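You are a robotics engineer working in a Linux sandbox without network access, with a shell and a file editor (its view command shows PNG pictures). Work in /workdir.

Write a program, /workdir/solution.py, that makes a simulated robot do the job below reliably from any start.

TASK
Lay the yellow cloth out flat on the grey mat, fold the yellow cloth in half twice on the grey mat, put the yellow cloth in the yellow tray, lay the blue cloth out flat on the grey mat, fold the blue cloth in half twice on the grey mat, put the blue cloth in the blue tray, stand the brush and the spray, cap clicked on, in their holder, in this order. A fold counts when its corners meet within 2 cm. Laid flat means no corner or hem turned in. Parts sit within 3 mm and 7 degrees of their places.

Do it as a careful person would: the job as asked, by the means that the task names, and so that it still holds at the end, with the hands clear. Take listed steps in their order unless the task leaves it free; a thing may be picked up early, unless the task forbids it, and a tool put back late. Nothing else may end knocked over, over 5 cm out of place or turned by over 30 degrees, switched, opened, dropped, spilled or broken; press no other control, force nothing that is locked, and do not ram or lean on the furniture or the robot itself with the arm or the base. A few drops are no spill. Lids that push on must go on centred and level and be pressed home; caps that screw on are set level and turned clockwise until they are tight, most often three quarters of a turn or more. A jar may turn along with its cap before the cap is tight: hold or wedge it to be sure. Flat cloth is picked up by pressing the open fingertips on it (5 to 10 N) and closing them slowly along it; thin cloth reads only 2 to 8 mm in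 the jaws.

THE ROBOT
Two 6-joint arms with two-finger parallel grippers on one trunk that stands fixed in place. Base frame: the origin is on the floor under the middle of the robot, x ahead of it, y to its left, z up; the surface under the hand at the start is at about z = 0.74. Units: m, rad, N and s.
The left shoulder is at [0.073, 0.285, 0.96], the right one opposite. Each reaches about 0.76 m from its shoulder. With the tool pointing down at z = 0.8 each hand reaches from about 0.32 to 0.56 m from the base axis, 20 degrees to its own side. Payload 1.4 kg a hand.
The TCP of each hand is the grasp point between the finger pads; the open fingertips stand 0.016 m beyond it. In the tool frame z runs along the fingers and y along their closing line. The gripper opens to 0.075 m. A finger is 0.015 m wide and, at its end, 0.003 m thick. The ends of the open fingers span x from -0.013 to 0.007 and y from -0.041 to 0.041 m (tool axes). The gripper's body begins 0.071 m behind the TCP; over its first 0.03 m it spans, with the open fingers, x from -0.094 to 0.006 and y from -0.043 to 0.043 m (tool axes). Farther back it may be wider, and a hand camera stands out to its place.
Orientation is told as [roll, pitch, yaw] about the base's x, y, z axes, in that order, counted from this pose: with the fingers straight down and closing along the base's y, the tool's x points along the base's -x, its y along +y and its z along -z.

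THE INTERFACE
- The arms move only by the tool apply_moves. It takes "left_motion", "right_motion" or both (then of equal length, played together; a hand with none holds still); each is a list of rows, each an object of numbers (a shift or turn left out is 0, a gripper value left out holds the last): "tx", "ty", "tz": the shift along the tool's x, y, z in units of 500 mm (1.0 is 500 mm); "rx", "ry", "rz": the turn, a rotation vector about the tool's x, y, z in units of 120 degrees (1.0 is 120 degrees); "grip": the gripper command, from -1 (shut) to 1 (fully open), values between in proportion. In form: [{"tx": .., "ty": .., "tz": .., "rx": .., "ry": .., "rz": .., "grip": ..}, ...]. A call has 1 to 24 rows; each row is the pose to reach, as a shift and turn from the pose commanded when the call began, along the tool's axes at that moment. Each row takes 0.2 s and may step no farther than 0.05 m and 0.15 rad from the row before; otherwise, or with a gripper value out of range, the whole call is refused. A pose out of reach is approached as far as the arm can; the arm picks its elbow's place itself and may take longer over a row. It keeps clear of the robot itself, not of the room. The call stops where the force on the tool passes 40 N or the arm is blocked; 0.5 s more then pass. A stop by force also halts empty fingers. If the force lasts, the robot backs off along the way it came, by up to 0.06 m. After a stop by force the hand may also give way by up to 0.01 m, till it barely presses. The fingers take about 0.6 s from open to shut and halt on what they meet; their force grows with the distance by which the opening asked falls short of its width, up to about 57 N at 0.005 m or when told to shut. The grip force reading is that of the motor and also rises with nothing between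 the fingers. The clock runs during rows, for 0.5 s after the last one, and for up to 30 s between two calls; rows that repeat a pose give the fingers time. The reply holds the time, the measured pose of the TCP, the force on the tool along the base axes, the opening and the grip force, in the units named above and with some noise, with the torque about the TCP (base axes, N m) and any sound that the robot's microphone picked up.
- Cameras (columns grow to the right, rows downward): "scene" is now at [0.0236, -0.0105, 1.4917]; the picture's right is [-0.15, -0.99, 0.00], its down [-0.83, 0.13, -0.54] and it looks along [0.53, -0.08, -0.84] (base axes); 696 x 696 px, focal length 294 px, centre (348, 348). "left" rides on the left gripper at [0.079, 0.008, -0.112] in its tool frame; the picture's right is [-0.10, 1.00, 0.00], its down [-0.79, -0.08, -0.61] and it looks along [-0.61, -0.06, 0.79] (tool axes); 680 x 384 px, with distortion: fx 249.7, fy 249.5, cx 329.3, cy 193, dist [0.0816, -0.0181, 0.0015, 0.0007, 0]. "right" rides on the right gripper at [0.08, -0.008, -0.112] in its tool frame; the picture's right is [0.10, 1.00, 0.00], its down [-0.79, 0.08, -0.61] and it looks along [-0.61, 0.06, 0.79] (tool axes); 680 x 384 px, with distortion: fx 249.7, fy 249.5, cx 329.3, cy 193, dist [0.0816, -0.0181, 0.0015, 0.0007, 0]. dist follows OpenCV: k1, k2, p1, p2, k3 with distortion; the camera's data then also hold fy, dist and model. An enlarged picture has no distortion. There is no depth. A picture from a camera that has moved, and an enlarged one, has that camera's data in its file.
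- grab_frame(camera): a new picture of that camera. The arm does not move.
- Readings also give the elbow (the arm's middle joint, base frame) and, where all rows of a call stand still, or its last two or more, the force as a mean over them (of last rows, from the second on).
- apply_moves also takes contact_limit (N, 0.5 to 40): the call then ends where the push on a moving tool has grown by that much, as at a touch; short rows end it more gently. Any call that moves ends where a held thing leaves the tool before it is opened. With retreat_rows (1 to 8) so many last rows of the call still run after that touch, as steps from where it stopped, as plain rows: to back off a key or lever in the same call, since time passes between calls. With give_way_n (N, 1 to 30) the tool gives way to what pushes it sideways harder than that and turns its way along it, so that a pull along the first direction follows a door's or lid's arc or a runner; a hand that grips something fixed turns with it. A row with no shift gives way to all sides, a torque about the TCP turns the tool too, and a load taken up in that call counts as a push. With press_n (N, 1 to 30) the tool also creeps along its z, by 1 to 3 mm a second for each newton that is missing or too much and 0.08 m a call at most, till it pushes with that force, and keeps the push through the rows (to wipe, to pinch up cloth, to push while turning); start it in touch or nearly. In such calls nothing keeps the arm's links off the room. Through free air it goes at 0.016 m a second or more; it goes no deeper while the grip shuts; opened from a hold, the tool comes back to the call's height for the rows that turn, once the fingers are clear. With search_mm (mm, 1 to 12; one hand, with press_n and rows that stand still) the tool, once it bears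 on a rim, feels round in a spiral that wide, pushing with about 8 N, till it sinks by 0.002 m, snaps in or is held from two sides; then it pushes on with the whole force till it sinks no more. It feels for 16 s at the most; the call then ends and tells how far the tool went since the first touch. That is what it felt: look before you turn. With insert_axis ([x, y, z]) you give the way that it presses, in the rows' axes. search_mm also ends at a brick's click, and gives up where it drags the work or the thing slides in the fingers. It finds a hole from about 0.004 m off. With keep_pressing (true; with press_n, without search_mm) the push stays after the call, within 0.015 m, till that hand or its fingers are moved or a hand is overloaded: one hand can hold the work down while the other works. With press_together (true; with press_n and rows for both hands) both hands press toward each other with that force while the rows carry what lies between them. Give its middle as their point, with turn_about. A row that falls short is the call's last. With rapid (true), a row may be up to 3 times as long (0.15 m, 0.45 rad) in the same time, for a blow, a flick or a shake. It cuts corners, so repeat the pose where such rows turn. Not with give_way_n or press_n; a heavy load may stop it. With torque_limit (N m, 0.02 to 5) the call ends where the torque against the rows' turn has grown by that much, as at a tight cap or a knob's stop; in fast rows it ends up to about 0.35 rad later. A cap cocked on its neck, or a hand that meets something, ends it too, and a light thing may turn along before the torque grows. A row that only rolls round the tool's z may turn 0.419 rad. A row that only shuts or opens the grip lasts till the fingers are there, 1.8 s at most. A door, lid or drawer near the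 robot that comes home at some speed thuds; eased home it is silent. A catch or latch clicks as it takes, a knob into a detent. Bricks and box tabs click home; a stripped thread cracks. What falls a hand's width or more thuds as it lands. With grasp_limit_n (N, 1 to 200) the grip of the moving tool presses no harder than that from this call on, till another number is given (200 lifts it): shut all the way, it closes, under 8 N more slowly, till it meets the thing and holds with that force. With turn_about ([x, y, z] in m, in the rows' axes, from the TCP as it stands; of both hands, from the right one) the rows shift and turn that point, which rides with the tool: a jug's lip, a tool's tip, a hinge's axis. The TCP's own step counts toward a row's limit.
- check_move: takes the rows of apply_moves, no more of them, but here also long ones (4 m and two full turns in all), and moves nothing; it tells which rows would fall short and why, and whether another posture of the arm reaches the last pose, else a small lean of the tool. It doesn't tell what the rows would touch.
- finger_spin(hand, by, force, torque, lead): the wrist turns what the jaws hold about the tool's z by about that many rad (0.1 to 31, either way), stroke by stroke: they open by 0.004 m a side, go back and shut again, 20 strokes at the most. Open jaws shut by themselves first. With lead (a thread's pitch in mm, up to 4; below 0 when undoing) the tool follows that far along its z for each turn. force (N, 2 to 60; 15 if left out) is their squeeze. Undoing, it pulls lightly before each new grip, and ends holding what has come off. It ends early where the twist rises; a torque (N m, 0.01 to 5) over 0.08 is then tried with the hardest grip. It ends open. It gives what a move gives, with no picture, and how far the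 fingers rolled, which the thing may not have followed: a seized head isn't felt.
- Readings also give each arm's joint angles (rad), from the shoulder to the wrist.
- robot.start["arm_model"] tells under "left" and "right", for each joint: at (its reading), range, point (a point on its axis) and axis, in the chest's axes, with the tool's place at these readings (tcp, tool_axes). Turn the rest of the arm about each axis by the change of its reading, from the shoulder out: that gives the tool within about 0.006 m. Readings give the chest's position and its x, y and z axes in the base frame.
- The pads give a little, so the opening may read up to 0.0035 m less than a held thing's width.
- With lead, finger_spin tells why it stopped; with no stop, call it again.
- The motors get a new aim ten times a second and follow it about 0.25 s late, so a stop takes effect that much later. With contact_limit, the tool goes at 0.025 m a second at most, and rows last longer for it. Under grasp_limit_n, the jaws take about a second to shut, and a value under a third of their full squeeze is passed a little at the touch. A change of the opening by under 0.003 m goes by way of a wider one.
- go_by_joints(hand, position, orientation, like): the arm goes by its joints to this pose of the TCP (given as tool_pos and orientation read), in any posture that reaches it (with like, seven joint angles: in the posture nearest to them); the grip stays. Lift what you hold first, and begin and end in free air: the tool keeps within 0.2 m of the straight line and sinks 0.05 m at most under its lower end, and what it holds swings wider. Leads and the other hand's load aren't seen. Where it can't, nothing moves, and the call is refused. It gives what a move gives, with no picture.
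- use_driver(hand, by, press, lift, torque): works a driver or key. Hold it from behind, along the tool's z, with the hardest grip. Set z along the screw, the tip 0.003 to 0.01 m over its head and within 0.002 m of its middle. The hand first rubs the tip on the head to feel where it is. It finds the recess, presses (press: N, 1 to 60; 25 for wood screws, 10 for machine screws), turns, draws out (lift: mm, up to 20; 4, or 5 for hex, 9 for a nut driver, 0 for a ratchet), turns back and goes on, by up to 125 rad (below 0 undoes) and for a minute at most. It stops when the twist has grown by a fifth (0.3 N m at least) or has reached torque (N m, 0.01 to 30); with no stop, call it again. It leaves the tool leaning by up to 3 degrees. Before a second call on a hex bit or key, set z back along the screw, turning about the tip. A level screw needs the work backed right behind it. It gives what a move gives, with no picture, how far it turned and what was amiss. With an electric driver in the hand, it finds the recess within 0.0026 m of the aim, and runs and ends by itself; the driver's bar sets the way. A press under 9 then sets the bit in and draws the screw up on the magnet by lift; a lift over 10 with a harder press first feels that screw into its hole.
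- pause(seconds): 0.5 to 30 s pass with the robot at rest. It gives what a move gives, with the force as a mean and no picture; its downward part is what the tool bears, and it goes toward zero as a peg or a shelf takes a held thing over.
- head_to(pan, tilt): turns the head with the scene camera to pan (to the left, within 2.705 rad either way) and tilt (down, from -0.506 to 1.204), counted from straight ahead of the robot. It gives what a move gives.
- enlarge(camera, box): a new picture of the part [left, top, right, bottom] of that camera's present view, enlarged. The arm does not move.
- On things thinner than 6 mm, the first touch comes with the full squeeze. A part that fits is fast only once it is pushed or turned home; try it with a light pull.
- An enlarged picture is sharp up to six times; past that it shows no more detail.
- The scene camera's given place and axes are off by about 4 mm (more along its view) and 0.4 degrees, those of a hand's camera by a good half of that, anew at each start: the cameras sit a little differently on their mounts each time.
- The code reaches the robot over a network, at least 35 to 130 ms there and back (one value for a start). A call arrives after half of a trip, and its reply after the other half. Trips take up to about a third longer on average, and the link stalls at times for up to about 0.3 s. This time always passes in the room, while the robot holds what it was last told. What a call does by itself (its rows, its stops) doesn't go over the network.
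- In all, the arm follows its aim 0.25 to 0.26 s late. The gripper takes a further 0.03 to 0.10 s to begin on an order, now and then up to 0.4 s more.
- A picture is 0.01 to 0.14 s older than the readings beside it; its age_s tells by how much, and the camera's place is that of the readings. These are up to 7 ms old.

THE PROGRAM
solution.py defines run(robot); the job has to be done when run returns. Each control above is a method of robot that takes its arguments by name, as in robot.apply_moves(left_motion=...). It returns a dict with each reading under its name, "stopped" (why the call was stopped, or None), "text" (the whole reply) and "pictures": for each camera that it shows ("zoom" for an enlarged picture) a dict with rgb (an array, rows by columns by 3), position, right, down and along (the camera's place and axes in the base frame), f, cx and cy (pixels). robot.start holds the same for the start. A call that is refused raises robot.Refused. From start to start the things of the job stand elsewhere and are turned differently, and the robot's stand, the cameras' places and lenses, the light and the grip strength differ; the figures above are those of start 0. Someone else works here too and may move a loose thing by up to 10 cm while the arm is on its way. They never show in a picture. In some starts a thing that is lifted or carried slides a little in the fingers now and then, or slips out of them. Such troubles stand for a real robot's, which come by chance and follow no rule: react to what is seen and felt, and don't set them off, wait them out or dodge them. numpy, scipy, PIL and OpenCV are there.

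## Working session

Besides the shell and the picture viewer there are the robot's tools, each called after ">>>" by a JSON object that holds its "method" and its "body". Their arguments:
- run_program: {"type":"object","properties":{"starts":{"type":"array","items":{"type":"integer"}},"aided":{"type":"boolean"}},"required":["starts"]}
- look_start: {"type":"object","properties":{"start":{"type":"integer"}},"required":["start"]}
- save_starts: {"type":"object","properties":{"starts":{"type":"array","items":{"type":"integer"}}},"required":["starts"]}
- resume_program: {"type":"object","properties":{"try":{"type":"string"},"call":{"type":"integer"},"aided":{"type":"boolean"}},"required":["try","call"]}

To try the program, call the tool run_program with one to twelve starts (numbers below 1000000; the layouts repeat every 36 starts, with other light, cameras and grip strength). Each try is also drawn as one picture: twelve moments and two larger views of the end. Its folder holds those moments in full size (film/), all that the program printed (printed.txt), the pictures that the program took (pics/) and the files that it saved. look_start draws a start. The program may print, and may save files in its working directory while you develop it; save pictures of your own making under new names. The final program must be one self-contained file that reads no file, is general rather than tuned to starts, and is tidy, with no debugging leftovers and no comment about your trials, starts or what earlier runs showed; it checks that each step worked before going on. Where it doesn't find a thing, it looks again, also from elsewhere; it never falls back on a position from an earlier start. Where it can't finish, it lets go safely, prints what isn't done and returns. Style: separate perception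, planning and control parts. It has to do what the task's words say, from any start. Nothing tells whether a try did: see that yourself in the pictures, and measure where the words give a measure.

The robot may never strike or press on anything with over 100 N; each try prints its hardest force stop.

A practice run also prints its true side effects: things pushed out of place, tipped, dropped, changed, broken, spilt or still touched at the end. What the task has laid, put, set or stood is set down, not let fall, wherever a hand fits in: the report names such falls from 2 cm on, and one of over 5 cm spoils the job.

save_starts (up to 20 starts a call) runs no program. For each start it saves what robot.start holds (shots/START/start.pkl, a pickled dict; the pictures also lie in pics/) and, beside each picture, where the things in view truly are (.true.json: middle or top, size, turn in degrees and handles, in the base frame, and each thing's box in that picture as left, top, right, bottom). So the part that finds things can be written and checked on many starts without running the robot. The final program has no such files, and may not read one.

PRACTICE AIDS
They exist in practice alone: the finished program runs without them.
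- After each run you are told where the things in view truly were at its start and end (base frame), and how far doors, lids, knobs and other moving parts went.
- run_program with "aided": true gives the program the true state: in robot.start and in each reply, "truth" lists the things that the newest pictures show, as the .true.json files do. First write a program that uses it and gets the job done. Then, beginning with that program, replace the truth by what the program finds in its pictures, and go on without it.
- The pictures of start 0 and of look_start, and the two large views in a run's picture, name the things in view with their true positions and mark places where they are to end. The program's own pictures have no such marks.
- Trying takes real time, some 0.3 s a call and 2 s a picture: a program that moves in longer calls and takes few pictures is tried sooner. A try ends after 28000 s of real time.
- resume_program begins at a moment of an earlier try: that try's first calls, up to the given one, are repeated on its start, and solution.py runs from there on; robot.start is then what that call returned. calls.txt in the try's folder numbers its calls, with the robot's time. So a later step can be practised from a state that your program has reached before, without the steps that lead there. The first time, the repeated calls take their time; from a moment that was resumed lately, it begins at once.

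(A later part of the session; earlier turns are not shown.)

>>> {"method": "run_program", "body": {"starts": [10,15,3,19,25,7,0,2,5,6,9,12]}}

```text
start 10: the program ran to its end; ended at 385 s after 230 calls; force stops 0; side effects: cl blue tray was pushed out of place; picture: runs/034_start10/film.png
truly, at the start (base frame, m): yellow cloth middle [0.35, 0.493, 0.755]; grey mat top [0.433, 0.16, 0.74], turned -90.0 degrees; yellow tray top [0.573, 0.432, 0.744], turned -90.0 degrees; blue cloth middle [0.4, -0.141, 0.752]; blue tray top [0.573, -0.112, 0.744], turned -90.0 degrees; screen spray middle [0.351, -0.227, 0.786], turned 18.0 degrees; dust brush middle [0.408, -0.344, 0.787], turned -27.0 degrees; spray cap middle [0.295, -0.322, 0.754], turned -45.0 degrees; blue tray middle [0.573, -0.112, 0.75], turned -90.0 degrees; yellow tray middle [0.573, 0.432, 0.75], turned -90.0 degrees; mended phone middle [0.468, -0.415, 0.748], turned -174.0 degrees
truly, at the end (base frame, m): yellow cloth middle [0.35, 0.493, 0.755]; grey mat top [0.433, 0.16, 0.74], turned -90.0 degrees; yellow tray top [0.573, 0.434, 0.744], turned -89.0 degrees; blue cloth middle [0.487, 0.135, 0.753]; blue tray top [0.637, 0.223, 0.744], turned -143.0 degrees; screen spray middle [0.351, -0.227, 0.786], turned 18.0 degrees; dust brush middle [0.408, -0.344, 0.787], turned -27.0 degrees; spray cap middle [0.295, -0.322, 0.754], turned -45.0 degrees; mended phone middle [0.468, -0.415, 0.748], turned -174.0 degrees; parcel box inner wall middle [0.418, -0.498, 0.741], turned to -0.0 degrees (shut 90.0, open 0.0)
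truly, parts that move: parcel box inner wall turns from 90 (shut) to 0 (open) degrees: -0 at the start, -0 to -0 on the way, -0 at the end; parcel box wall top turns from 90 (shut) to 0 (open) degrees: -0 at the start, -0 to -0 on the way, -0 at the end; parcel box front wall turns from 90 (shut) to 0 (open) degrees: -0 at the start, -0 to -0 on the way, -0 at the end; parcel box left front ear turns from 90 (shut) to 0 (open) degrees: -0 at the start, -0 to -0 on the way, -0 at the end; parcel box right front ear turns from 90 (shut) to 0 (open) degrees: -0 at the start, -0 to -0 on the way, -0 at the end

start 15: the program ran to its end; ended at 363 s after 205 calls; force stops 0; side effects: none; picture: runs/034_start15/film.png
truly, at the start (base frame, m): yellow cloth middle [0.421, 0.478, 0.754]; grey mat top [0.483, 0.16, 0.74], turned -90.0 degrees; yellow tray top [0.623, 0.432, 0.744], turned -90.0 degrees; blue cloth middle [0.45, -0.141, 0.752]; blue tray top [0.623, -0.112, 0.744], turned -90.0 degrees; screen spray middle [0.365, -0.236, 0.786], turned 67.0 degrees; dust brush middle [0.363, -0.338, 0.787], turned 53.0 degrees; spray cap middle [0.307, -0.26, 0.754], turned 34.0 degrees; parcel box right front ear middle [0.347, -0.551, 0.741], turned to -0.0 degrees (shut 90.0, open 0.0); parcel box inner wall middle [0.468, -0.498, 0.741], turned to -0.0 degrees (shut 90.0, open 0.0); parcel box right side middle [0.347, -0.643, 0.741], turned to 0.0 degrees (shut 90.0, open 0.0); parcel box wall top middle [0.468, -0.525, 0.741], turned to -0.0 degrees (shut 90.0, open 0.0); parcel box front wall middle [0.468, -0.553, 0.741], turned to -0.0 degrees (shut 90.0, open 0.0); mended phone middle [0.518, -0.415, 0.748], turned -174.0 degrees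; parcel box middle [0.468, -0.643, 0.741], turned -180.0 degrees; parcel box right back ear middle [0.348, -0.734, 0.741], turned to 0.0 degrees (shut 90.0, open 0.0)
truly, at the end (base frame, m): yellow cloth middle [0.421, 0.478, 0.754]; grey mat top [0.483, 0.16, 0.74], turned -90.0 degrees; yellow tray top [0.623, 0.432, 0.744], turned -90.0 degrees; blue cloth middle [0.474, 0.113, 0.744]; blue tray top [0.612, -0.115, 0.744], turned -91.0 degrees; screen spray middle [0.365, -0.236, 0.786], turned 67.0 degrees; dust brush middle [0.363, -0.338, 0.787], turned 53.0 degrees; spray cap middle [0.307, -0.26, 0.754], turned 34.0 degrees; parcel box right front ear middle [0.347, -0.551, 0.741], turned to -0.0 degrees (shut 90.0, open 0.0); mended phone middle [0.518, -0.415, 0.748], turned -174.0 degrees; parcel box inner wall middle [0.468, -0.498, 0.741], turned to -0.0 degrees (shut 90.0, open 0.0)
truly, parts that move: parcel box right front ear turns from 90 (shut) to 0 (open) degrees: -0 at the start, -0 to -0 on the way, -0 at the end; parcel box inner wall turns from 90 (shut) to 0 (open) degrees: -0 at the start, -0 to -0 on the way, -0 at the end; parcel box right side turns from 90 (shut) to 0 (open) degrees: 0 at the start, 0 to 0 on the way, 0 at the end; parcel box wall top turns from 90 (shut) to 0 (open) degrees: -0 at the start, -0 to -0 on the way, -0 at the end; parcel box front wall turns from 90 (shut) to 0 (open) degrees: -0 at the start, -0 to -0 on the way, -0 at the end; parcel box right back ear turns from 90 (shut) to 0 (open) degrees: 0 at the start, 0 to 0 on the way, 0 at the end; parcel box left front ear turns from 90 (shut) to 0 (open) degrees: -0 at the start, -0 to -0 on the way, -0 at the end

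start 3: the program ran to its end; ended at 380 s after 269 calls; force stops 1, the hardest at 48 N; side effects: none; picture: runs/034_start3/film.png
truly, at the start (base frame, m): yellow cloth middle [0.404, 0.347, 0.754]; grey mat top [0.483, 0.11, 0.74], turned -90.0 degrees; yellow tray top [0.623, 0.382, 0.744], turned -90.0 degrees; blue cloth middle [0.45, -0.191, 0.752]; blue tray top [0.623, -0.162, 0.744], turned -90.0 degrees; screen spray middle [0.376, -0.452, 0.786], turned -82.0 degrees; dust brush middle [0.409, -0.398, 0.787], turned 11.0 degrees; spray cap middle [0.383, -0.248, 0.754], turned -114.0 degrees; parcel box right front ear middle [0.347, -0.601, 0.741], turned to -0.0 degrees (shut 90.0, open 0.0); parcel box inner wall middle [0.468, -0.548, 0.741], turned to -0.0 degrees (shut 90.0, open 0.0); parcel box wall top middle [0.468, -0.575, 0.741], turned to -0.0 degrees (shut 90.0, open 0.0); parcel box right side middle [0.347, -0.693, 0.741], turned to 0.0 degrees (shut 90.0, open 0.0); parcel box front wall middle [0.468, -0.603, 0.741], turned to -0.0 degrees (shut 90.0, open 0.0); mended phone middle [0.518, -0.465, 0.748], turned -174.0 degrees; parcel box middle [0.468, -0.693, 0.741], turned -180.0 degrees; parcel box right back ear middle [0.348, -0.784, 0.741], turned to 0.0 degrees (shut 90.0, open 0.0)
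truly, at the end (base frame, m): yellow cloth middle [0.405, 0.347, 0.753]; grey mat top [0.483, 0.11, 0.74], turned -90.0 degrees; yellow tray top [0.623, 0.382, 0.744], turned -90.0 degrees; blue cloth middle [0.441, 0.108, 0.746]; blue tray top [0.619, -0.162, 0.744], turned -90.0 degrees; screen spray middle [0.376, -0.452, 0.786], turned -82.0 degrees; dust brush middle [0.409, -0.398, 0.787], turned 11.0 degrees; spray cap middle [0.383, -0.248, 0.754], turned -114.0 degrees
truly, parts that move: parcel box right front ear turns from 90 (shut) to 0 (open) degrees: -0 at the start, -0 to -0 on the way, -0 at the end; parcel box inner wall turns from 90 (shut) to 0 (open) degrees: -0 at the start, -0 to -0 on the way, -0 at the end; parcel box wall top turns from 90 (shut) to 0 (open) degrees: -0 at the start, -0 to -0 on the way, -0 at the end; parcel box right side turns from 90 (shut) to 0 (open) degrees: 0 at the start, 0 to 0 on the way, 0 at the end; parcel box front wall turns from 90 (shut) to 0 (open) degrees: -0 at the start, -0 to -0 on the way, -0 at the end; parcel box right back ear turns from 90 (shut) to 0 (open) degrees: 0 at the start, 0 to 0 on the way, 0 at the end; parcel box left front ear turns from 90 (shut) to 0 (open) degrees: -0 at the start, -0 to -0 on the way, -0 at the end

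start 19: the program ran to its end; ended at 388 s after 243 calls; force stops 0; side effects: none; picture: runs/034_start19/film.png
truly, at the start (base frame, m): yellow cloth middle [0.419, 0.328, 0.753]; grey mat top [0.483, 0.06, 0.74], turned -90.0 degrees; yellow tray top [0.623, 0.332, 0.744], turned -90.0 degrees; blue cloth middle [0.45, -0.241, 0.752]; blue tray top [0.623, -0.212, 0.744], turned -90.0 degrees; screen spray middle [0.357, -0.418, 0.786], turned 149.0 degrees; dust brush middle [0.384, -0.338, 0.787], turned -142.0 degrees; spray cap middle [0.327, -0.477, 0.754], turned -48.0 degrees; parcel box right front ear middle [0.347, -0.651, 0.741], turned to -0.0 degrees (shut 90.0, open 0.0); parcel box inner wall middle [0.468, -0.598, 0.741], turned to -0.0 degrees (shut 90.0, open 0.0); parcel box wall top middle [0.468, -0.625, 0.741], turned to -0.0 degrees (shut 90.0, open 0.0); parcel box right side middle [0.347, -0.743, 0.741], turned to 0.0 degrees (shut 90.0, open 0.0); mended phone middle [0.518, -0.515, 0.748], turned -174.0 degrees; parcel box front wall middle [0.468, -0.653, 0.741], turned to -0.0 degrees (shut 90.0, open 0.0); parcel box middle [0.468, -0.743, 0.741], turned -180.0 degrees
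truly, at the end (base frame, m): yellow cloth middle [0.419, 0.328, 0.753]; grey mat top [0.483, 0.06, 0.74], turned -90.0 degrees; yellow tray top [0.623, 0.332, 0.744], turned -90.0 degrees; blue cloth middle [0.481, 0.049, 0.75]; blue tray top [0.615, -0.213, 0.744], turned -91.0 degrees; screen spray middle [0.357, -0.418, 0.786], turned 149.0 degrees; dust brush middle [0.384, -0.338, 0.787], turned -142.0 degrees; spray cap middle [0.327, -0.477, 0.754], turned -48.0 degrees
truly, parts that move: parcel box right front ear turns from 90 (shut) to 0 (open) degrees: -0 at the start, -0 to -0 on the way, -0 at the end; parcel box inner wall turns from 90 (shut) to 0 (open) degrees: -0 at the start, -0 to -0 on the way, -0 at the end; parcel box wall top turns from 90 (shut) to 0 (open) degrees: -0 at the start, -0 to -0 on the way, -0 at the end; parcel box right side turns from 90 (shut) to 0 (open) degrees: 0 at the start, 0 to 0 on the way, 0 at the end; parcel box front wall turns from 90 (shut) to 0 (open) degrees: -0 at the start, -0 to -0 on the way, -0 at the end; parcel box left front ear turns from 90 (shut) to 0 (open) degrees: -0 at the start, -0 to -0 on the way, -0 at the end

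start 25: the program ran to its end; ended at 375 s after 272 calls; force stops 0; side effects: none; picture: runs/034_start25/film.png
truly, at the start (base frame, m): yellow cloth middle [0.46, 0.307, 0.754]; grey mat top [0.533, 0.01, 0.74], turned -90.0 degrees; yellow tray top [0.673, 0.282, 0.744], turned -90.0 degrees; blue cloth middle [0.5, -0.291, 0.752]; blue tray top [0.673, -0.262, 0.744], turned -90.0 degrees; screen spray middle [0.436, -0.41, 0.786], turned -7.0 degrees; dust brush middle [0.366, -0.254, 0.787], turned -140.0 degrees; spray cap middle [0.385, -0.344, 0.754], turned -60.0 degrees; parcel box right front ear middle [0.397, -0.701, 0.741], turned to -0.0 degrees (shut 90.0, open 0.0); parcel box inner wall middle [0.518, -0.648, 0.741], turned to -0.0 degrees (shut 90.0, open 0.0); parcel box right side middle [0.397, -0.793, 0.741], turned to 0.0 degrees (shut 90.0, open 0.0); parcel box wall top middle [0.518, -0.675, 0.741], turned to -0.0 degrees (shut 90.0, open 0.0); mended phone middle [0.568, -0.565, 0.748], turned -174.0 degrees; parcel box front wall middle [0.518, -0.703, 0.741], turned to -0.0 degrees (shut 90.0, open 0.0)
truly, at the end (base frame, m): yellow cloth middle [0.46, 0.307, 0.754]; grey mat top [0.533, 0.01, 0.74], turned -90.0 degrees; yellow tray top [0.673, 0.282, 0.744], turned -90.0 degrees; blue cloth middle [0.513, -0.029, 0.744]; blue tray top [0.665, -0.264, 0.744], turned -91.0 degrees; screen spray middle [0.436, -0.41, 0.786], turned -7.0 degrees; dust brush middle [0.366, -0.254, 0.787], turned -140.0 degrees; spray cap middle [0.385, -0.344, 0.754], turned -60.0 degrees
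truly, parts that move: parcel box right front ear turns from 90 (shut) to 0 (open) degrees: -0 at the start, -0 to -0 on the way, -0 at the end; parcel box inner wall turns from 90 (shut) to 0 (open) degrees: -0 at the start, -0 to -0 on the way, -0 at the end; parcel box right side turns from 90 (shut) to 0 (open) degrees: 0 at the start, 0 to 0 on the way, 0 at the end; parcel box wall top turns from 90 (shut) to 0 (open) degrees: -0 at the start, -0 to -0 on the way, -0 at the end; parcel box front wall turns from 90 (shut) to 0 (open) degrees: -0 at the start, -0 to -0 on the way, -0 at the end; parcel box left front ear turns from 90 (shut) to 0 (open) degrees: -0 at the start, -0 to -0 on the way, -0 at the end

start 7: the program ran to its end; ended at 375 s after 272 calls; force stops 1, the hardest at 45 N; side effects: none; picture: runs/034_start7/film.png
truly, at the start (base frame, m): yellow cloth middle [0.4, 0.226, 0.753]; grey mat top [0.483, 0.01, 0.74], turned -90.0 degrees; yellow tray top [0.623, 0.282, 0.744], turned -90.0 degrees; blue cloth middle [0.42, -0.241, 0.754]; blue tray top [0.623, -0.262, 0.744], turned -90.0 degrees; screen spray middle [0.304, -0.49, 0.786], turned -147.0 degrees; dust brush middle [0.342, -0.387, 0.787], turned -176.0 degrees; spray cap middle [0.377, -0.452, 0.754], turned 79.0 degrees; blue tray middle [0.623, -0.262, 0.75], turned -90.0 degrees
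truly, at the end (base frame, m): yellow cloth middle [0.4, 0.226, 0.753]; grey mat top [0.483, 0.01, 0.74], turned -90.0 degrees; yellow tray top [0.623, 0.282, 0.744], turned -90.0 degrees; blue cloth middle [0.5, -0.015, 0.742]; blue tray top [0.623, -0.262, 0.744], turned -90.0 degrees; screen spray middle [0.304, -0.49, 0.786], turned -147.0 degrees; dust brush middle [0.342, -0.387, 0.787], turned -176.0 degrees; spray cap middle [0.377, -0.452, 0.754], turned 79.0 degrees
truly, parts that move: parcel box inner wall turns from 90 (shut) to 0 (open) degrees: -0 at the start, -0 to -0 on the way, -0 at the end

start 0: the program ran to its end; ended at 403 s after 263 calls; force stops 1, the hardest at 49 N; side effects: none; picture: runs/034_start0/film.png
truly, at the start (base frame, m): yellow cloth middle [0.34, 0.263, 0.753]; grey mat top [0.433, 0.01, 0.74], turned -90.0 degrees; yellow tray top [0.573, 0.282, 0.744], turned -90.0 degrees; blue cloth middle [0.4, -0.291, 0.752]; blue tray top [0.573, -0.262, 0.744], turned -90.0 degrees; screen spray middle [0.371, -0.538, 0.786], turned -27.0 degrees; dust brush middle [0.495, -0.501, 0.787], turned 123.0 degrees; spray cap middle [0.325, -0.314, 0.754], turned 64.0 degrees; parcel box right front ear middle [0.297, -0.701, 0.741], turned to -0.0 degrees (shut 90.0, open 0.0); parcel box inner wall middle [0.418, -0.648, 0.741], turned to -0.0 degrees (shut 90.0, open 0.0); mended phone middle [0.468, -0.565, 0.748], turned -174.0 degrees; parcel box wall top middle [0.418, -0.675, 0.741], turned to -0.0 degrees (shut 90.0, open 0.0); parcel box front wall middle [0.418, -0.703, 0.741], turned to -0.0 degrees (shut 90.0, open 0.0); parcel box right side middle [0.297, -0.793, 0.741], turned to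 0.0 degrees (shut 90.0, open 0.0); parcel box middle [0.418, -0.793, 0.741], turned -180.0 degrees
truly, at the end (base frame, m): yellow cloth middle [0.404, -0.01, 0.743]; grey mat top [0.433, 0.01, 0.74], turned -90.0 degrees; yellow tray top [0.573, 0.282, 0.744], turned -90.0 degrees; blue cloth middle [0.4, -0.291, 0.752]; blue tray top [0.573, -0.262, 0.744], turned -90.0 degrees; screen spray middle [0.371, -0.538, 0.786], turned -27.0 degrees; dust brush middle [0.495, -0.501, 0.787], turned 123.0 degrees; spray cap middle [0.325, -0.314, 0.754], turned 64.0 degrees
truly, parts that move: parcel box right front ear turns from 90 (shut) to 0 (open) degrees: -0 at the start, -0 to -0 on the way, -0 at the end; parcel box inner wall turns from 90 (shut) to 0 (open) degrees: -0 at the start, -0 to -0 on the way, -0 at the end; parcel box wall top turns from 90 (shut) to 0 (open) degrees: -0 at the start, -0 to -0 on the way, -0 at the end; parcel box front wall turns from 90 (shut) to 0 (open) degrees: -0 at the start, -0 to -0 on the way, -0 at the end; parcel box right side turns from 90 (shut) to 0 (open) degrees: 0 at the start, 0 to 0 on the way, 0 at the end

start 2: the program ran to its end; ended at 367 s after 258 calls; force stops 0; side effects: none; picture: runs/034_start2/film.png
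truly, at the start (base frame, m): yellow cloth middle [0.459, 0.367, 0.754]; grey mat top [0.533, 0.11, 0.74], turned -90.0 degrees; yellow tray top [0.673, 0.382, 0.744], turned -90.0 degrees; blue cloth middle [0.456, -0.201, 0.755]; blue tray top [0.673, -0.162, 0.744], turned -90.0 degrees; screen spray middle [0.468, -0.334, 0.786], turned -16.0 degrees; dust brush middle [0.409, -0.401, 0.787], turned -177.0 degrees; spray cap middle [0.392, -0.275, 0.754], turned 106.0 degrees; blue tray middle [0.673, -0.162, 0.75], turned -90.0 degrees
truly, at the end (base frame, m): yellow cloth middle [0.497, 0.074, 0.744]; grey mat top [0.533, 0.11, 0.74], turned -90.0 degrees; yellow tray top [0.673, 0.382, 0.744], turned -90.0 degrees; blue cloth middle [0.456, -0.201, 0.755]; blue tray top [0.673, -0.162, 0.744], turned -90.0 degrees; screen spray middle [0.468, -0.334, 0.786], turned -16.0 degrees; dust brush middle [0.409, -0.401, 0.787], turned -177.0 degrees; spray cap middle [0.392, -0.275, 0.754], turned 106.0 degrees

start 5: the program ran to its end; ended at 372 s after 269 calls; force stops 0; side effects: none; picture: runs/034_start5/film.png
truly, at the start (base frame, m): yellow cloth middle [0.307, 0.305, 0.754]; grey mat top [0.383, 0.01, 0.74], turned -90.0 degrees; yellow tray top [0.523, 0.282, 0.744], turned -90.0 degrees; blue cloth middle [0.35, -0.291, 0.752]; blue tray top [0.523, -0.262, 0.744], turned -90.0 degrees; screen spray middle [0.231, -0.522, 0.786], turned 78.0 degrees; dust brush middle [0.297, -0.468, 0.787], turned 169.0 degrees; spray cap middle [0.254, -0.343, 0.754], turned -115.0 degrees; parcel box right front ear middle [0.247, -0.701, 0.741], turned to -0.0 degrees (shut 90.0, open 0.0); parcel box inner wall middle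 [0.368, -0.648, 0.741], turned to -0.0 degrees (shut 90.0, open 0.0); mended phone middle [0.418, -0.565, 0.748], turned -174.0 degrees; parcel box wall top middle [0.368, -0.675, 0.741], turned to -0.0 degrees (shut 90.0, open 0.0); parcel box front wall middle [0.368, -0.703, 0.741], turned to -0.0 degrees (shut 90.0, open 0.0); parcel box right side middle [0.247, -0.793, 0.741], turned to 0.0 degrees (shut 90.0, open 0.0); yellow tray middle [0.523, 0.282, 0.75], turned -90.0 degrees; parcel box middle [0.368, -0.793, 0.741], turned -180.0 degrees
truly, at the end (base frame, m): yellow cloth middle [0.333, 0.023, 0.749]; grey mat top [0.383, 0.01, 0.74], turned -90.0 degrees; yellow tray top [0.523, 0.282, 0.744], turned -90.0 degrees; blue cloth middle [0.35, -0.291, 0.752]; blue tray top [0.523, -0.262, 0.744], turned -90.0 degrees; screen spray middle [0.231, -0.522, 0.786], turned 78.0 degrees; dust brush middle [0.297, -0.468, 0.787], turned 169.0 degrees; spray cap middle [0.254, -0.343, 0.754], turned -115.0 degrees; yellow tray middle [0.523, 0.282, 0.75], turned -90.0 degrees; blue tray middle [0.523, -0.262, 0.75], turned -90.0 degrees
truly, parts that move: parcel box right front ear turns from 90 (shut) to 0 (open) degrees: -0 at the start, -0 to -0 on the way, -0 at the end; parcel box inner wall turns from 90 (shut) to 0 (open) degrees: -0 at the start, -0 to -0 on the way, -0 at the end; parcel box wall top turns from 90 (shut) to 0 (open) degrees: -0 at the start, -0 to -0 on the way, -0 at the end; parcel box front wall turns from 90 (shut) to 0 (open) degrees: -0 at the start, -0 to -0 on the way, -0 at the end; parcel box right side turns from 90 (shut) to 0 (open) degrees: 0 at the start, 0 to 0 on the way, 0 at the end

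start 6: the program ran to its end; ended at 374 s after 262 calls; force stops 0; side effects: none; picture: runs/034_start6/film.png
truly, at the start (base frame, m): yellow cloth middle [0.398, 0.229, 0.755]; grey mat top [0.483, 0.01, 0.74], turned -90.0 degrees; blue cloth middle [0.39, -0.273, 0.752]; blue tray top [0.623, -0.262, 0.744], turned -90.0 degrees; screen spray middle [0.327, -0.4, 0.786], turned -65.0 degrees; dust brush middle [0.405, -0.441, 0.787], turned -131.0 degrees; spray cap middle [0.411, -0.517, 0.754], turned -166.0 degrees; parcel box right front ear middle [0.347, -0.701, 0.741], turned to -0.0 degrees (shut 90.0, open 0.0); parcel box inner wall middle [0.468, -0.648, 0.741], turned to -0.0 degrees (shut 90.0, open 0.0); parcel box wall top middle [0.468, -0.675, 0.741], turned to -0.0 degrees (shut 90.0, open 0.0); mended phone middle [0.518, -0.565, 0.748], turned -174.0 degrees; parcel box right side middle [0.347, -0.793, 0.741], turned to 0.0 degrees (shut 90.0, open 0.0); parcel box front wall middle [0.468, -0.703, 0.741], turned to -0.0 degrees (shut 90.0, open 0.0); parcel box middle [0.468, -0.793, 0.741], turned -180.0 degrees
truly, at the end (base frame, m): yellow cloth middle [0.493, -0.009, 0.742]; grey mat top [0.483, 0.01, 0.74], turned -90.0 degrees; yellow tray top [0.623, 0.282, 0.744], turned -90.0 degrees; blue cloth middle [0.39, -0.273, 0.752]; blue tray top [0.623, -0.262, 0.744], turned -90.0 degrees; screen spray middle [0.327, -0.4, 0.786], turned -65.0 degrees; dust brush middle [0.405, -0.441, 0.787], turned -131.0 degrees; spray cap middle [0.411, -0.517, 0.754], turned -166.0 degrees
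truly, parts that move: parcel box right front ear turns from 90 (shut) to 0 (open) degrees: -0 at the start, -0 to -0 on the way, -0 at the end; parcel box inner wall turns from 90 (shut) to 0 (open) degrees: -0 at the start, -0 to -0 on the way, -0 at the end; parcel box wall top turns from 90 (shut) to 0 (open) degrees: -0 at the start, -0 to -0 on the way, -0 at the end; parcel box right side turns from 90 (shut) to 0 (open) degrees: 0 at the start, 0 to 0 on the way, 0 at the end; parcel box front wall turns from 90 (shut) to 0 (open) degrees: -0 at the start, -0 to -0 on the way, -0 at the end

start 9: the program ran to its end; ended at 401 s after 320 calls; force stops 0; side effects: none; picture: runs/034_start9/film.png
truly, at the start (base frame, m): yellow cloth middle [0.396, 0.314, 0.754]; grey mat top [0.483, 0.06, 0.74], turned -90.0 degrees; blue cloth middle [0.45, -0.241, 0.752]; blue tray top [0.623, -0.212, 0.744], turned -90.0 degrees; screen spray middle [0.323, -0.362, 0.786], turned -135.0 degrees; dust brush middle [0.319, -0.449, 0.787], turned -48.0 degrees; spray cap middle [0.448, -0.456, 0.754], turned -175.0 degrees; parcel box right front ear middle [0.347, -0.651, 0.741], turned to -0.0 degrees (shut 90.0, open 0.0); parcel box inner wall middle [0.468, -0.598, 0.741], turned to -0.0 degrees (shut 90.0, open 0.0); parcel box wall top middle [0.468, -0.625, 0.741], turned to -0.0 degrees (shut 90.0, open 0.0); parcel box right side middle [0.347, -0.743, 0.741], turned to 0.0 degrees (shut 90.0, open 0.0); parcel box front wall middle [0.468, -0.653, 0.741], turned to -0.0 degrees (shut 90.0, open 0.0); mended phone middle [0.518, -0.515, 0.748], turned -174.0 degrees; parcel box middle [0.468, -0.743, 0.741], turned -180.0 degrees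; parcel box right back ear middle [0.348, -0.834, 0.741], turned to 0.0 degrees (shut 90.0, open 0.0); parcel box left front ear middle [0.589, -0.651, 0.741], turned to -0.0 degrees (shut 90.0, open 0.0)
truly, at the end (base frame, m): yellow cloth middle [0.633, 0.328, 0.748]; grey mat top [0.483, 0.06, 0.74], turned -90.0 degrees; yellow tray top [0.623, 0.332, 0.744], turned -90.0 degrees; blue cloth middle [0.45, -0.241, 0.752]; blue tray top [0.623, -0.212, 0.744], turned -90.0 degrees; screen spray middle [0.323, -0.362, 0.786], turned -135.0 degrees; dust brush middle [0.319, -0.449, 0.787], turned -48.0 degrees; spray cap middle [0.448, -0.456, 0.754], turned -175.0 degrees
truly, parts that move: parcel box right front ear turns from 90 (shut) to 0 (open) degrees: -0 at the start, -0 to -0 on the way, -0 at the end; parcel box inner wall turns from 90 (shut) to 0 (open) degrees: -0 at the start, -0 to -0 on the way, -0 at the end; parcel box wall top turns from 90 (shut) to 0 (open) degrees: -0 at the start, -0 to -0 on the way, -0 at the end; parcel box right side turns from 90 (shut) to 0 (open) degrees: 0 at the start, 0 to 0 on the way, 0 at the end; parcel box front wall turns from 90 (shut) to 0 (open) degrees: -0 at the start, -0 to -0 on the way, -0 at the end; parcel box right back ear turns from 90 (shut) to 0 (open) degrees: 0 at the start, 0 to 0 on the way, 0 at the end; parcel box left front ear turns from 90 (shut) to 0 (open) degrees: -0 at the start, -0 to -0 on the way, -0 at the end

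start 12: the program ran to its end; ended at 377 s after 249 calls; force stops 0; side effects: none; picture: runs/034_start12/film.png
truly, at the start (base frame, m): yellow cloth middle [0.353, 0.289, 0.754]; grey mat top [0.433, 0.06, 0.74], turned -90.0 degrees; yellow tray top [0.573, 0.332, 0.744], turned -90.0 degrees; blue cloth middle [0.369, -0.241, 0.755]; blue tray top [0.573, -0.212, 0.744], turned -90.0 degrees; screen spray middle [0.317, -0.435, 0.786], turned 21.0 degrees; dust brush middle [0.304, -0.31, 0.787], turned 169.0 degrees; spray cap middle [0.384, -0.343, 0.754], turned -131.0 degrees; blue tray middle [0.573, -0.212, 0.75], turned -90.0 degrees
truly, at the end (base frame, m): yellow cloth middle [0.432, 0.049, 0.743]; grey mat top [0.433, 0.06, 0.74], turned -90.0 degrees; yellow tray top [0.573, 0.332, 0.744], turned -90.0 degrees; blue cloth middle [0.369, -0.241, 0.755]; blue tray top [0.573, -0.212, 0.744], turned -90.0 degrees; screen spray middle [0.317, -0.435, 0.786], turned 21.0 degrees; dust brush middle [0.304, -0.31, 0.787], turned 169.0 degrees; spray cap middle [0.384, -0.343, 0.754], turned -131.0 degrees
```

```bash
cd /workdir && for s in 10 15 3 19 25 7 0 2 5 6 9 12; do echo "== $s $(sed -n 2p runs/034_start$s/log.txt)"; grep -h 'SEEN\|FORCED\|APPROACH\|TRAY\|DISTURB\| fold[12] \|Error\|  !' runs/034_start$s/log.txt | grep -v '^ fold' | sed -E 's/SEEN (yellow|blue) //; s/ real=[0-9]+//; s/ len / /; s/ tips .* over/ o/; s/cgap //; s/, /,/g' | cut -c1-110 | tail -n +3; done | awk '{print}' | head -230
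```

```text
== 10 right 5 sightings, last err [ 0.21 -0.26  0.06] [ 0.2 -0.4  0.2] True
heap d003 A=177 [91,115,181,191] [12,6,3,23] hgap 20 o 215 [#37 t=43.1]
 TRAY blue [ 0.108 -0.259] -13.0
unhook d005 A=117 [133,125,115,80] [3,25,2,6] hgap 17 o 189 [#50 t=65.9]
 TRAY blue [ 0.079 -0.237] -24.0
unhook d007 A=84 [85,132,94,76] [12,8,8,3] hgap 10 o 154 [#61 t=84.2]
 TRAY blue [0.206 0.064] 36.0
drag d009 A=183 [103,230,104,161] [12,18,11,7] hgap 27 o -19 [#74 t=109.2]
unhook d011 A=175 [97,166,106,201] [14,7,12,14] hgap 20 o 9 [#87 t=128.1]
unhook d013 A=127 [165,97,166,61] [7,0,15,7] hgap 12 o 0 [#99 t=146.1]
span d015 A=173 [128,106,246,128] [11,7,12,26] hgap 16 o -50 [#116 t=176.7]
unhook d017 A=154 [161,112,168,80] [3,10,1,10] hgap 16 o -44 [#127 t=193.9]
span d019 A=142 [116,215,63,186] [11,33,6,14] hgap 17 o -54 [#144 t=229.5]
unhook d021 A=113 [151,48,210,118] [4,9,6,45] hgap 24 o -64 [#156 t=247.2]
span d023 A=135 [147,69,198,134] [6,5,8,21] hgap 16 o -46 [#172 t=275.8]
unhook d025 A=125 [156,128,156,128] [10,11,64,26] hgap 61 o -79 [#185 t=299.0]
span d027 A=217 [215,55,188,180] [29,3,2,37] hgap 24 o -57 [#201 t=332.0]
unhook d029 A=150 [194,124,194,124] [21,58,29,44] hgap 47 o -68 [#213 t=350.3]
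span d031 A=139 [119,59,230,151] [8,3,3,37] hgap 16 o -45 [#230 t=384.8]
== 15 right 5 sightings, last err [ 0.2  -0.43  0.03] [-2.   0.  -1.3] True
heap d003 A=177 [192,91,116,181] [25,12,6,2] hgap 20 o 215 [#37 t=41.0]
unhook d005 A=124 [125,90,160,98] [16,5,11,6] hgap 14 o 144 [#50 t=63.8]
drag d007 A=278 [127,226,121,247] [13,5,3,31] hgap 20 o -14 [#62 t=82.6]
   ! 68 apply_moves stopped in row 8 (right hand): the held thing left the tool; the commanded pose is now the
   ! 75 apply_moves stopped in row 7 (left hand): the held thing left the tool; the commanded pose is now the 
hang d012 A=480 [246,136,276,255] [1,0,7,20] hgap 9 o 39 [#95 t=136.9]
 APPROACH off [array([ 1.,-0., 6.]),array([20.,18.,43.])]
hang d014 A=480 [246,136,275,255] [1,1,7,20] hgap 9 o 39 [#100 t=146.6]
 APPROACH off [array([-0., 1., 4.]),array([21.,20.,42.])]
hang d016 A=480 [246,136,275,255] [1,0,7,20] hgap 9 o 39 [#105 t=157.3]
 APPROACH off [array([-0., 1., 4.]),array([21.,20.,43.])]
hang d018 A=480 [246,136,275,255] [1,0,7,19] hgap 9 o 39 [#110 t=167.7]
 APPROACH off [array([1.,1.,6.]),array([21.,19.,43.])]
hang d020 A=480 [246,135,276,255] [1,0,6,20] hgap 9 o 39 [#115 t=177.4]
 APPROACH off [array([1.,1.,5.]),array([20.,19.,42.])]
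hang d022 A=480 [246,137,275,255] [1,0,7,20] hgap 9 o 39 [#120 t=187.8]
 APPROACH off [array([-1., 1., 5.]),array([22.,19.,42.])]
hang d024 A=480 [246,136,275,255] [1,0,7,19] hgap 9 o 39 [#125 t=197.9]
 APPROACH off [array([-0., 1., 5.]),array([21.,19.,42.])]
hang d026 A=480 [246,136,275,255] [1,0,7,20] hgap 9 o 39 [#130 t=208.2]
 APPROACH off [array([-0., 1., 3.]),array([21.,19.,43.])]
hang d028 A=480 [246,136,275,255] [1,0,7,19] hgap 9 o 39 [#135 t=218.3]
 APPROACH off [array([1.,0.,4.]),array([21.,18.,44.])]
hang d030 A=480 [246,136,275,255] [1,1,7,20] hgap 9 o 39 [#140 t=228.9]
 APPROACH off [array([1.,0.,6.]),array([22.,18.,44.])]
hang d032 A=480 [246,136,275,255] [1,0,7,19] hgap 9 o 39 [#145 t=239.4]
 APPROACH off [array([-1., 2., 3.]),array([21.,20.,42.])]
hang d034 A=480 [246,135,276,255] [0,0,5,20] hgap 8 o 39 [#150 t=249.3]
 APPROACH off [array([1.,0.,4.]),array([23.,20.,43.])]
hang d036 A=480 [246,136,275,255] [1,0,7,20] hgap 9 o 39 [#155 t=259.3]
 APPROACH off [array([ 0.,-0., 5.]),array([20.,19.,43.])]
hang d038 A=480 [246,134,276,256] [1,0,6,20] hgap 8 o 39 [#160 t=269.7]
 APPROACH off [array([-1., 2., 5.]),array([22.,20.,44.])]
hang d040 A=480 [247,135,276,255] [1,0,6,20] hgap 8 o 39 [#165 t=280.4]
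 APPROACH off [array([-1., 1., 5.]),array([22.,19.,42.])]
hang d042 A=480 [246,135,276,255] [1,0,6,20] hgap 9 o 39 [#170 t=291.2]
 APPROACH off [array([1.,2.,5.]),array([23.,21.,44.])]
hang d044 A=480 [247,136,275,255] [1,0,7,20] hgap 9 o 39 [#175 t=301.7]
 APPROACH off [array([-0., 1., 5.]),array([22.,19.,43.])]
hang d046 A=480 [246,136,276,255] [1,1,7,20] hgap 9 o 39 [#180 t=312.2]
 APPROACH off [array([-2., 1., 4.]),array([21.,19.,43.])]
hang d048 A=480 [246,136,275,255] [1,0,7,20] hgap 9 o 39 [#185 t=322.8]
 APPROACH off [array([0.,1.,5.]),array([21.,18.,44.])]
hang d050 A=480 [246,135,276,255] [1,0,6,20] hgap 8 o 39 [#190 t=332.8]
 APPROACH off [array([-0., 2., 4.]),array([22.,21.,46.])]
hang d052 A=480 [246,135,276,255] [1,0,6,20] hgap 9 o 39 [#195 t=342.9]
 APPROACH off [array([-0., 2., 3.]),array([22.,20.,44.])]
hang d054 A=480 [247,136,275,255] [1,0,7,20] hgap 9 o 39 [#200 t=352.8]
 APPROACH off [array([1.,1.,5.]),array([21.,19.,43.])]
hang d056 A=480 [246,136,275,255] [1,1,7,20] hgap 9 o 39 [#205 t=363.0]
== 3 right 7 sightings, last err [ 0.18 -0.3   0.11] [-0.8  0.4 -0.3] True
heap d003 A=176 [91,118,179,191] [12,6,1,25] hgap 20 o 215 [#41 t=47.2]
unhook d005 A=157 [181,116,116,126] [31,21,10,4] hgap 20 o 199 [#54 t=67.7]
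unhook d007 A=120 [148,141,68,111] [11,34,1,4] hgap 16 o 179 [#68 t=87.3]
 APPROACH off [array([-23., 31.,-35.])]
unhook d009 A=118 [140,136,69,114] [18,28,2,4] hgap 14 o 179 [#73 t=96.4]
 APPROACH off [array([ -8., 14.,-17.])]
drag d011 A=374 [222,156,258,177] [18,1,11,22] hgap 17 o -23 [#86 t=122.4]
hang d016 A=586 [241,253,256,227] [10,4,7,6] hgap 14 o -6 [#113 t=155.7]
stretch d018 A=610 [245,245,253,246] [2,4,7,5] hgap 4 o 14 [#125 t=174.1]
hang d023 A=500 [197,250,202,254] [3,7,4,7] hgap 5 o -27 [#152 t=211.7]
 APPROACH off [array([-41., 23.,-51.]),array([ 1.,-0., 6.])]
stretch d025 A=447 [157,238,216,255] [3,7,13,10] hgap 9 o -27 [#157 t=221.7]
   ! 179 apply_moves stopped in row 3 (right hand): the arm was blocked (hand on something outside); the comma
hang d030 A=250 [130,319,130,319] [84,2,29,69] hgap 59 o 91 [#185 t=258.3]
drag d032 A=172 [126,246,126,246] [23,62,58,0] hgap 55 o -27 [#198 t=281.8]
   ! 218 apply_moves stopped in row 12 (left hand): the arm was blocked; the commanded pose is now the measure
   ! 220 apply_moves stopped in row 3 (left hand): the force on the tool passed its limit at 48 N (the reading
hang d037 A=224 [300,142,300,142] [13,16,100,91] hgap 70 o -22 [#226 t=317.1]
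span d039 A=302 [216,249,216,249] [20,18,143,7] hgap 101 o 1 [#242 t=342.8]
hang d044 A=475 [235,201,224,213] [14,11,9,4] hgap 18 o -28 [#269 t=379.4]
== 19 right 7 sightings, last err [ 0.04 -0.14  0.07] [-0.4  0.8 -0.1] True
heap d003 A=179 [92,121,180,191] [12,7,2,22] hgap 20 o 216 [#41 t=48.6]
unhook d005 A=152 [76,148,117,186] [16,1,8,26] hgap 20 o 145 [#52 t=74.6]
drag d007 A=228 [86,279,168,161] [9,0,27,22] hgap 18 o -24 [#66 t=97.4]
   ! 87 apply_moves stopped in row 3 (right hand): the arm was blocked (hand on something outside); the comman
hang d012 A=302 [232,200,232,200] [8,36,105,16] hgap 75 o -33 [#93 t=133.2]
 APPROACH off [array([-1.,-1.,20.]),array([ -7., -8.,-13.])]
span d014 A=294 [88,290,209,173] [2,9,20,9] hgap 16 o -25 [#110 t=170.8]
 APPROACH off [array([-0.,-2.,23.]),array([ -6., -6.,-11.])]
   ! 117 apply_moves stopped in row 7 (left hand): the held thing left the tool; the commanded pose is now the
   ! 133 apply_moves stopped in row 3 (right hand): the arm was blocked (hand on something outside); the comma
hang d019 A=298 [109,291,194,161] [1,22,5,6] hgap 18 o -22 [#139 t=210.7]
 APPROACH off [array([-3.,-3.,20.])]
drag d021 A=250 [163,191,167,148] [7,27,14,28] hgap 24 o -29 [#154 t=236.6]
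 APPROACH off [array([-0.,-1.,22.]),array([ -2., -4.,-14.])]
   ! 161 apply_moves stopped in row 8 (left hand): the held thing left the tool; the commanded pose is now the
span d023 A=208 [171,113,252,150] [7,22,15,20] hgap 32 o -21 [#172 t=267.2]
hang d028 A=322 [174,184,192,189] [19,9,16,15] hgap 23 o -37 [#199 t=305.1]
drag d030 A=201 [94,214,116,278] [19,25,24,44] hgap 22 o -48 [#213 t=328.2]
span d032 A=381 [255,243,255,243] [20,4,147,13] hgap 104 o 20 [#230 t=364.8]
unhook d034 A=208 [141,182,82,209] [11,17,3,0] hgap 18 o -67 [#243 t=387.1]
== 25 right 7 sightings, last err [ 0.21 -0.38  0.05] [-0.8  0.5 -0.6] True
heap d003 A=180 [94,123,179,192] [11,8,1,25] hgap 19 o 217 [#41 t=48.8]
unhook d005 A=157 [120,117,173,128] [18,27,11,10] hgap 19 o 198 [#54 t=69.0]
unhook d007 A=140 [121,146,143,75] [1,18,3,3] hgap 19 o 186 [#65 t=86.0]
drag d009 A=303 [164,261,97,238] [7,24,12,10] hgap 17 o -18 [#78 t=108.1]
hang d014 A=342 [226,232,226,232] [12,51,109,6] hgap 81 o -18 [#104 t=142.3]
hang d019 A=464 [217,223,210,212] [5,0,16,3] hgap 6 o -26 [#132 t=179.4]
stretch d021 A=475 [208,210,227,221] [4,1,9,2] hgap 14 o -33 [#144 t=198.4]
stretch d023 A=481 [222,211,215,221] [1,0,10,7] hgap 9 o -32 [#156 t=216.9]
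hang d028 A=613 [253,236,254,258] [28,16,5,5] hgap 12 o -13 [#183 t=253.2]
stretch d030 A=611 [251,243,251,253] [25,15,5,6] hgap 9 o -19 [#195 t=271.4]
corner_pull d032 A=617 [250,250,251,248] [14,8,7,2] hgap 3 o -5 [#207 t=289.4]
corner_lift d034 A=619 [252,244,251,257] [22,9,7,4] hgap 6 o 7 [#224 t=313.9]
FORCED flat
corner_lift d036 A=612 [249,247,252,254] [24,10,7,4] hgap 10 o 14 [#241 t=338.5]
FORCED flat
fold1 d045 A=309 [136,256,107,265] [22,4,5,11] hgap 18 o -16 [#272 t=374.2]
== 7 right 7 sightings, last err [ 0.18 -0.25  0.08] [-1.   0.3 -1.3] True
heap d003 A=198 [208,142,208,142] [8,23,30,78] hgap 67 o 178 [#41 t=46.1]
drag d005 A=395 [233,166,174,247] [14,15,1,17] hgap 9 o 35 [#52 t=66.7]
hang d010 A=538 [227,253,193,257] [4,1,8,2] hgap 11 o -6 [#78 t=102.7]
stretch d012 A=533 [220,250,197,257] [5,1,5,1] hgap 11 o -12 [#89 t=119.9]
   ! 116 apply_moves stopped in row 3 (right hand): the force on the tool passed its limit at 45 N (the readin
hang d017 A=548 [250,182,264,254] [4,16,2,12] hgap 5 o -9 [#122 t=164.8]
stretch d019 A=532 [246,184,257,244] [5,13,1,11] hgap 5 o 0 [#134 t=182.3]
stretch d021 A=531 [251,190,249,243] [7,14,1,17] hgap 17 o -4 [#158 t=217.8]
corner_lift d023 A=541 [253,185,249,257] [6,14,1,17] hgap 10 o -10 [#175 t=238.9]
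corner_pull d025 A=550 [245,193,259,252] [3,16,1,7] hgap 8 o -18 [#187 t=254.8]
stretch d027 A=548 [247,191,254,256] [4,14,0,6] hgap 6 o -6 [#199 t=273.2]
corner_lift d029 A=554 [246,192,254,259] [5,12,2,6] hgap 3 o 11 [#216 t=296.1]
   ! 237 apply_moves stopped in row 4 (left hand): the arm was blocked (hand on something outside); the comman
hang d034 A=448 [253,139,263,232] [6,18,5,34] hgap 22 o 15 [#244 t=335.4]
hang d039 A=507 [188,248,219,258] [19,3,1,5] hgap 14 o -6 [#272 t=374.8]
== 0 right 7 sightings, last err [ 0.13 -0.18  0.11] [-0.6  0.7 -0.5] True
heap d003 A=293 [169,226,128,194] [23,25,13,16] hgap 20 o 164 [#41 t=46.5]
drag d005 A=545 [257,212,216,261] [24,6,1,4] hgap 8 o -21 [#54 t=69.6]
stretch d007 A=529 [251,205,212,262] [24,2,1,4] hgap 8 o -3 [#66 t=86.2]
stretch d009 A=598 [253,232,242,257] [22,10,0,1] hgap 9 o 3 [#78 t=103.4]
stretch d011 A=599 [254,233,242,254] [21,0,2,1] hgap 5 o 5 [#90 t=119.6]
stretch d013 A=578 [244,242,231,258] [19,14,7,3] hgap 12 o -3 [#112 t=177.3]
stretch d015 A=607 [241,244,255,256] [18,12,5,2] hgap 12 o 24 [#124 t=195.2]
hang d020 A=577 [252,255,213,252] [17,5,3,1] hgap 13 o 13 [#150 t=231.9]
stretch d022 A=569 [241,249,218,252] [14,4,1,0] hgap 11 o 5 [#161 t=249.5]
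stretch d024 A=575 [241,249,220,254] [14,4,6,1] hgap 10 o 3 [#173 t=267.9]
   ! 194 apply_moves stopped in row 3 (right hand): the force on the tool passed its limit at 49 N (the readin
hang d029 A=548 [222,256,212,253] [10,8,10,3] hgap 8 o 2 [#200 t=302.0]
 APPROACH off [array([ 2.,-2.,20.]),array([ -3., -6.,-14.])]
stretch d031 A=560 [217,253,234,246] [12,7,9,10] hgap 19 o 3 [#212 t=321.8]
 APPROACH off [array([ 3.,-5.,23.]),array([-1.,-5.,-4.])]
stretch d033 A=571 [224,250,234,249] [4,4,9,10] hgap 17 o 5 [#224 t=342.5]
 APPROACH off [array([ 3.,-5.,20.]),array([-2.,-5.,-8.])]
hang d038 A=554 [218,258,216,247] [2,6,2,0] hgap 24 o -15 [#263 t=403.1]
== 2 right 6 sightings, last err [ 0.12 -0.17  0.05] [-0.2  0.3  0. ] True
heap d003 A=266 [157,240,149,152] [21,22,34,7] hgap 19 o 171 [#39 t=44.3]
drag d005 A=595 [260,245,230,249] [2,19,7,16] hgap 8 o 27 [#51 t=64.7]
shift d007 A=611 [260,250,229,253] [1,8,2,15] hgap 5 o -8 [#63 t=83.2]
hang d012 A=637 [256,252,249,254] [1,4,1,16] hgap 2 o -14 [#89 t=121.7]
corner_lift d014 A=637 [251,255,251,254] [5,1,16,1] hgap 4 o -30 [#104 t=141.8]
corner_pull d016 A=610 [249,247,245,246] [7,1,12,1] hgap 6 o -31 [#116 t=158.7]
corner_lift d018 A=620 [249,254,248,247] [6,2,18,2] hgap 2 o -2 [#132 t=179.6]
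hang d023 A=587 [239,252,222,256] [19,1,15,3] hgap 22 o -34 [#156 t=211.8]
hang d028 A=623 [241,252,254,253] [10,0,14,2] hgap 4 o -20 [#183 t=251.6]
stretch d030 A=625 [248,252,252,249] [8,1,14,2] hgap 4 o -21 [#195 t=268.4]
corner_lift d032 A=627 [247,258,249,250] [8,1,17,2] hgap 4 o -18 [#210 t=289.3]
corner_pull d034 A=599 [245,245,240,248] [11,0,10,2] hgap 7 o -3 [#222 t=306.6]
FORCED flat
corner_lift d036 A=611 [245,256,244,248] [10,0,17,2] hgap 5 o 22 [#238 t=333.8]
FORCED flat
hang d038 A=521 [208,254,206,250] [20,0,8,0] hgap 29 o 12 [#258 t=366.9]
== 5 right 7 sightings, last err [ 0.23 -0.19  0.06] [-0.7 -0.1 -0.2] True
heap d003 A=292 [193,203,147,187] [33,21,22,9] hgap 23 o 221 [#41 t=45.1]
heap d005 A=298 [190,206,144,191] [28,22,21,12] hgap 21 o 216 [#62 t=76.7]
drag d007 A=589 [261,242,229,250] [7,23,7,19] hgap 9 o -7 [#73 t=96.0]
stretch d009 A=619 [250,247,255,248] [6,15,3,15] hgap 5 o 27 [#84 t=112.4]
corner_lift d011 A=629 [254,254,251,250] [5,14,2,14] hgap 5 o 39 [#100 t=135.4]
corner_lift d013 A=636 [253,251,256,255] [5,12,2,19] hgap 4 o 35 [#117 t=159.5]
hang d018 A=627 [240,259,258,252] [5,4,9,15] hgap 3 o -21 [#141 t=189.8]
corner_lift d020 A=635 [247,257,257,252] [5,5,8,16] hgap 4 o -27 [#156 t=217.7]
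corner_lift d022 A=640 [254,257,254,251] [6,4,7,16] hgap 4 o -17 [#171 t=241.4]
   ! 179 apply_moves None ['the right forearm leant on something,up to 5 N']
hang d027 A=605 [250,241,259,236] [15,6,2,1] hgap 4 o -30 [#196 t=276.6]
corner_lift d029 A=606 [251,239,260,237] [15,7,2,1] hgap 4 o -35 [#213 t=308.3]
FORCED flat
fold1 d038 A=330 [277,128,254,127] [9,18,1,12] hgap 15 o -8 [#243 t=340.1]
hang d043 A=297 [266,196,207,79] [4,13,35,5] hgap 23 o -33 [#269 t=371.7]
== 6 right 7 sightings, last err [ 0.08 -0.21  0.06] [-0.6  0.8 -0.5] True
heap d003 A=288 [158,239,139,178] [22,28,16,14] hgap 26 o 131 [#41 t=46.9]
drag d005 A=500 [259,191,210,264] [7,19,10,13] hgap 9 o -11 [#52 t=73.3]
stretch d007 A=584 [263,240,219,254] [4,14,16,1] hgap 10 o 4 [#64 t=90.8]
hang d012 A=496 [250,194,252,210] [11,23,10,1] hgap 13 o -34 [#93 t=137.8]
stretch d014 A=507 [253,203,247,206] [9,13,7,0] hgap 7 o -27 [#105 t=155.9]
   ! 126 apply_moves stopped in row 4 (right hand): the arm was blocked (hand on something outside); the comma
hang d019 A=538 [198,253,230,255] [3,11,9,2] hgap 5 o -15 [#132 t=195.1]
 APPROACH off [array([ 3.,-9.,37.]),array([ -6., -4.,-11.])]
   ! 134 apply_moves left hand out of reach,approached as far as the arm can row 3 (row 3: the arm would meet 
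stretch d021 A=538 [199,253,230,255] [3,11,9,2] hgap 5 o -15 [#138 t=205.2]
hang d026 A=534 [222,253,194,256] [1,4,1,5] hgap 21 o -21 [#165 t=237.6]
 APPROACH off [array([0.,3.,6.]),array([ -9., -4.,-20.])]
stretch d028 A=522 [212,253,198,253] [1,4,2,2] hgap 7 o -29 [#177 t=256.6]
 APPROACH off [array([-0., 3., 6.]),array([-10., -7.,-22.])]
stretch d030 A=516 [216,250,195,251] [5,4,2,1] hgap 4 o -36 [#189 t=276.0]
   ! 211 apply_moves stopped in row 3 (right hand): the arm was blocked (hand on something outside); the comma
hang d035 A=556 [196,259,246,253] [4,8,2,2] hgap 7 o -5 [#217 t=310.7]
 APPROACH off [array([ 2.,-8.,35.]),array([ -5., -7.,-13.])]
   ! 219 apply_moves left hand out of reach,approached as far as the arm can row 3 (row 3: the arm would meet 
stretch d037 A=556 [196,259,246,253] [4,8,2,2] hgap 7 o -5 [#223 t=321.3]
hang d042 A=511 [173,253,226,262] [1,2,1,11] hgap 6 o -22 [#250 t=354.3]
stretch d044 A=507 [255,199,248,202] [1,5,1,2] hgap 3 o -23 [#262 t=373.7]
== 9 right 7 sightings, last err [ 0.03 -0.12  0.05] [-0.4  1.3 -0.1] True
heap d003 A=302 [188,235,131,184] [31,31,20,12] hgap 28 o 186 [#41 t=46.2]
drag d005 A=525 [270,246,181,257] [4,29,23,9] hgap 17 o 18 [#53 t=65.5]
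hang d010 A=594 [262,251,223,250] [11,9,2,17] hgap 23 o -29 [#78 t=97.3]
   ! 85 apply_moves stopped in row 8 (right hand): the held thing left the tool; the commanded pose is now the
   ! 101 apply_moves stopped in row 3 (left hand): the arm was blocked (hand on something outside); the comman
hang d015 A=560 [253,221,248,237] [6,6,20,8] hgap 7 o -21 [#107 t=134.6]
stretch d017 A=599 [248,251,250,238] [4,8,21,7] hgap 7 o -24 [#119 t=151.4]
stretch d019 A=620 [248,248,255,253] [3,6,19,3] hgap 5 o -24 [#131 t=168.8]
corner_lift d021 A=628 [251,251,255,253] [3,7,22,2] hgap 8 o -8 [#148 t=191.0]
```

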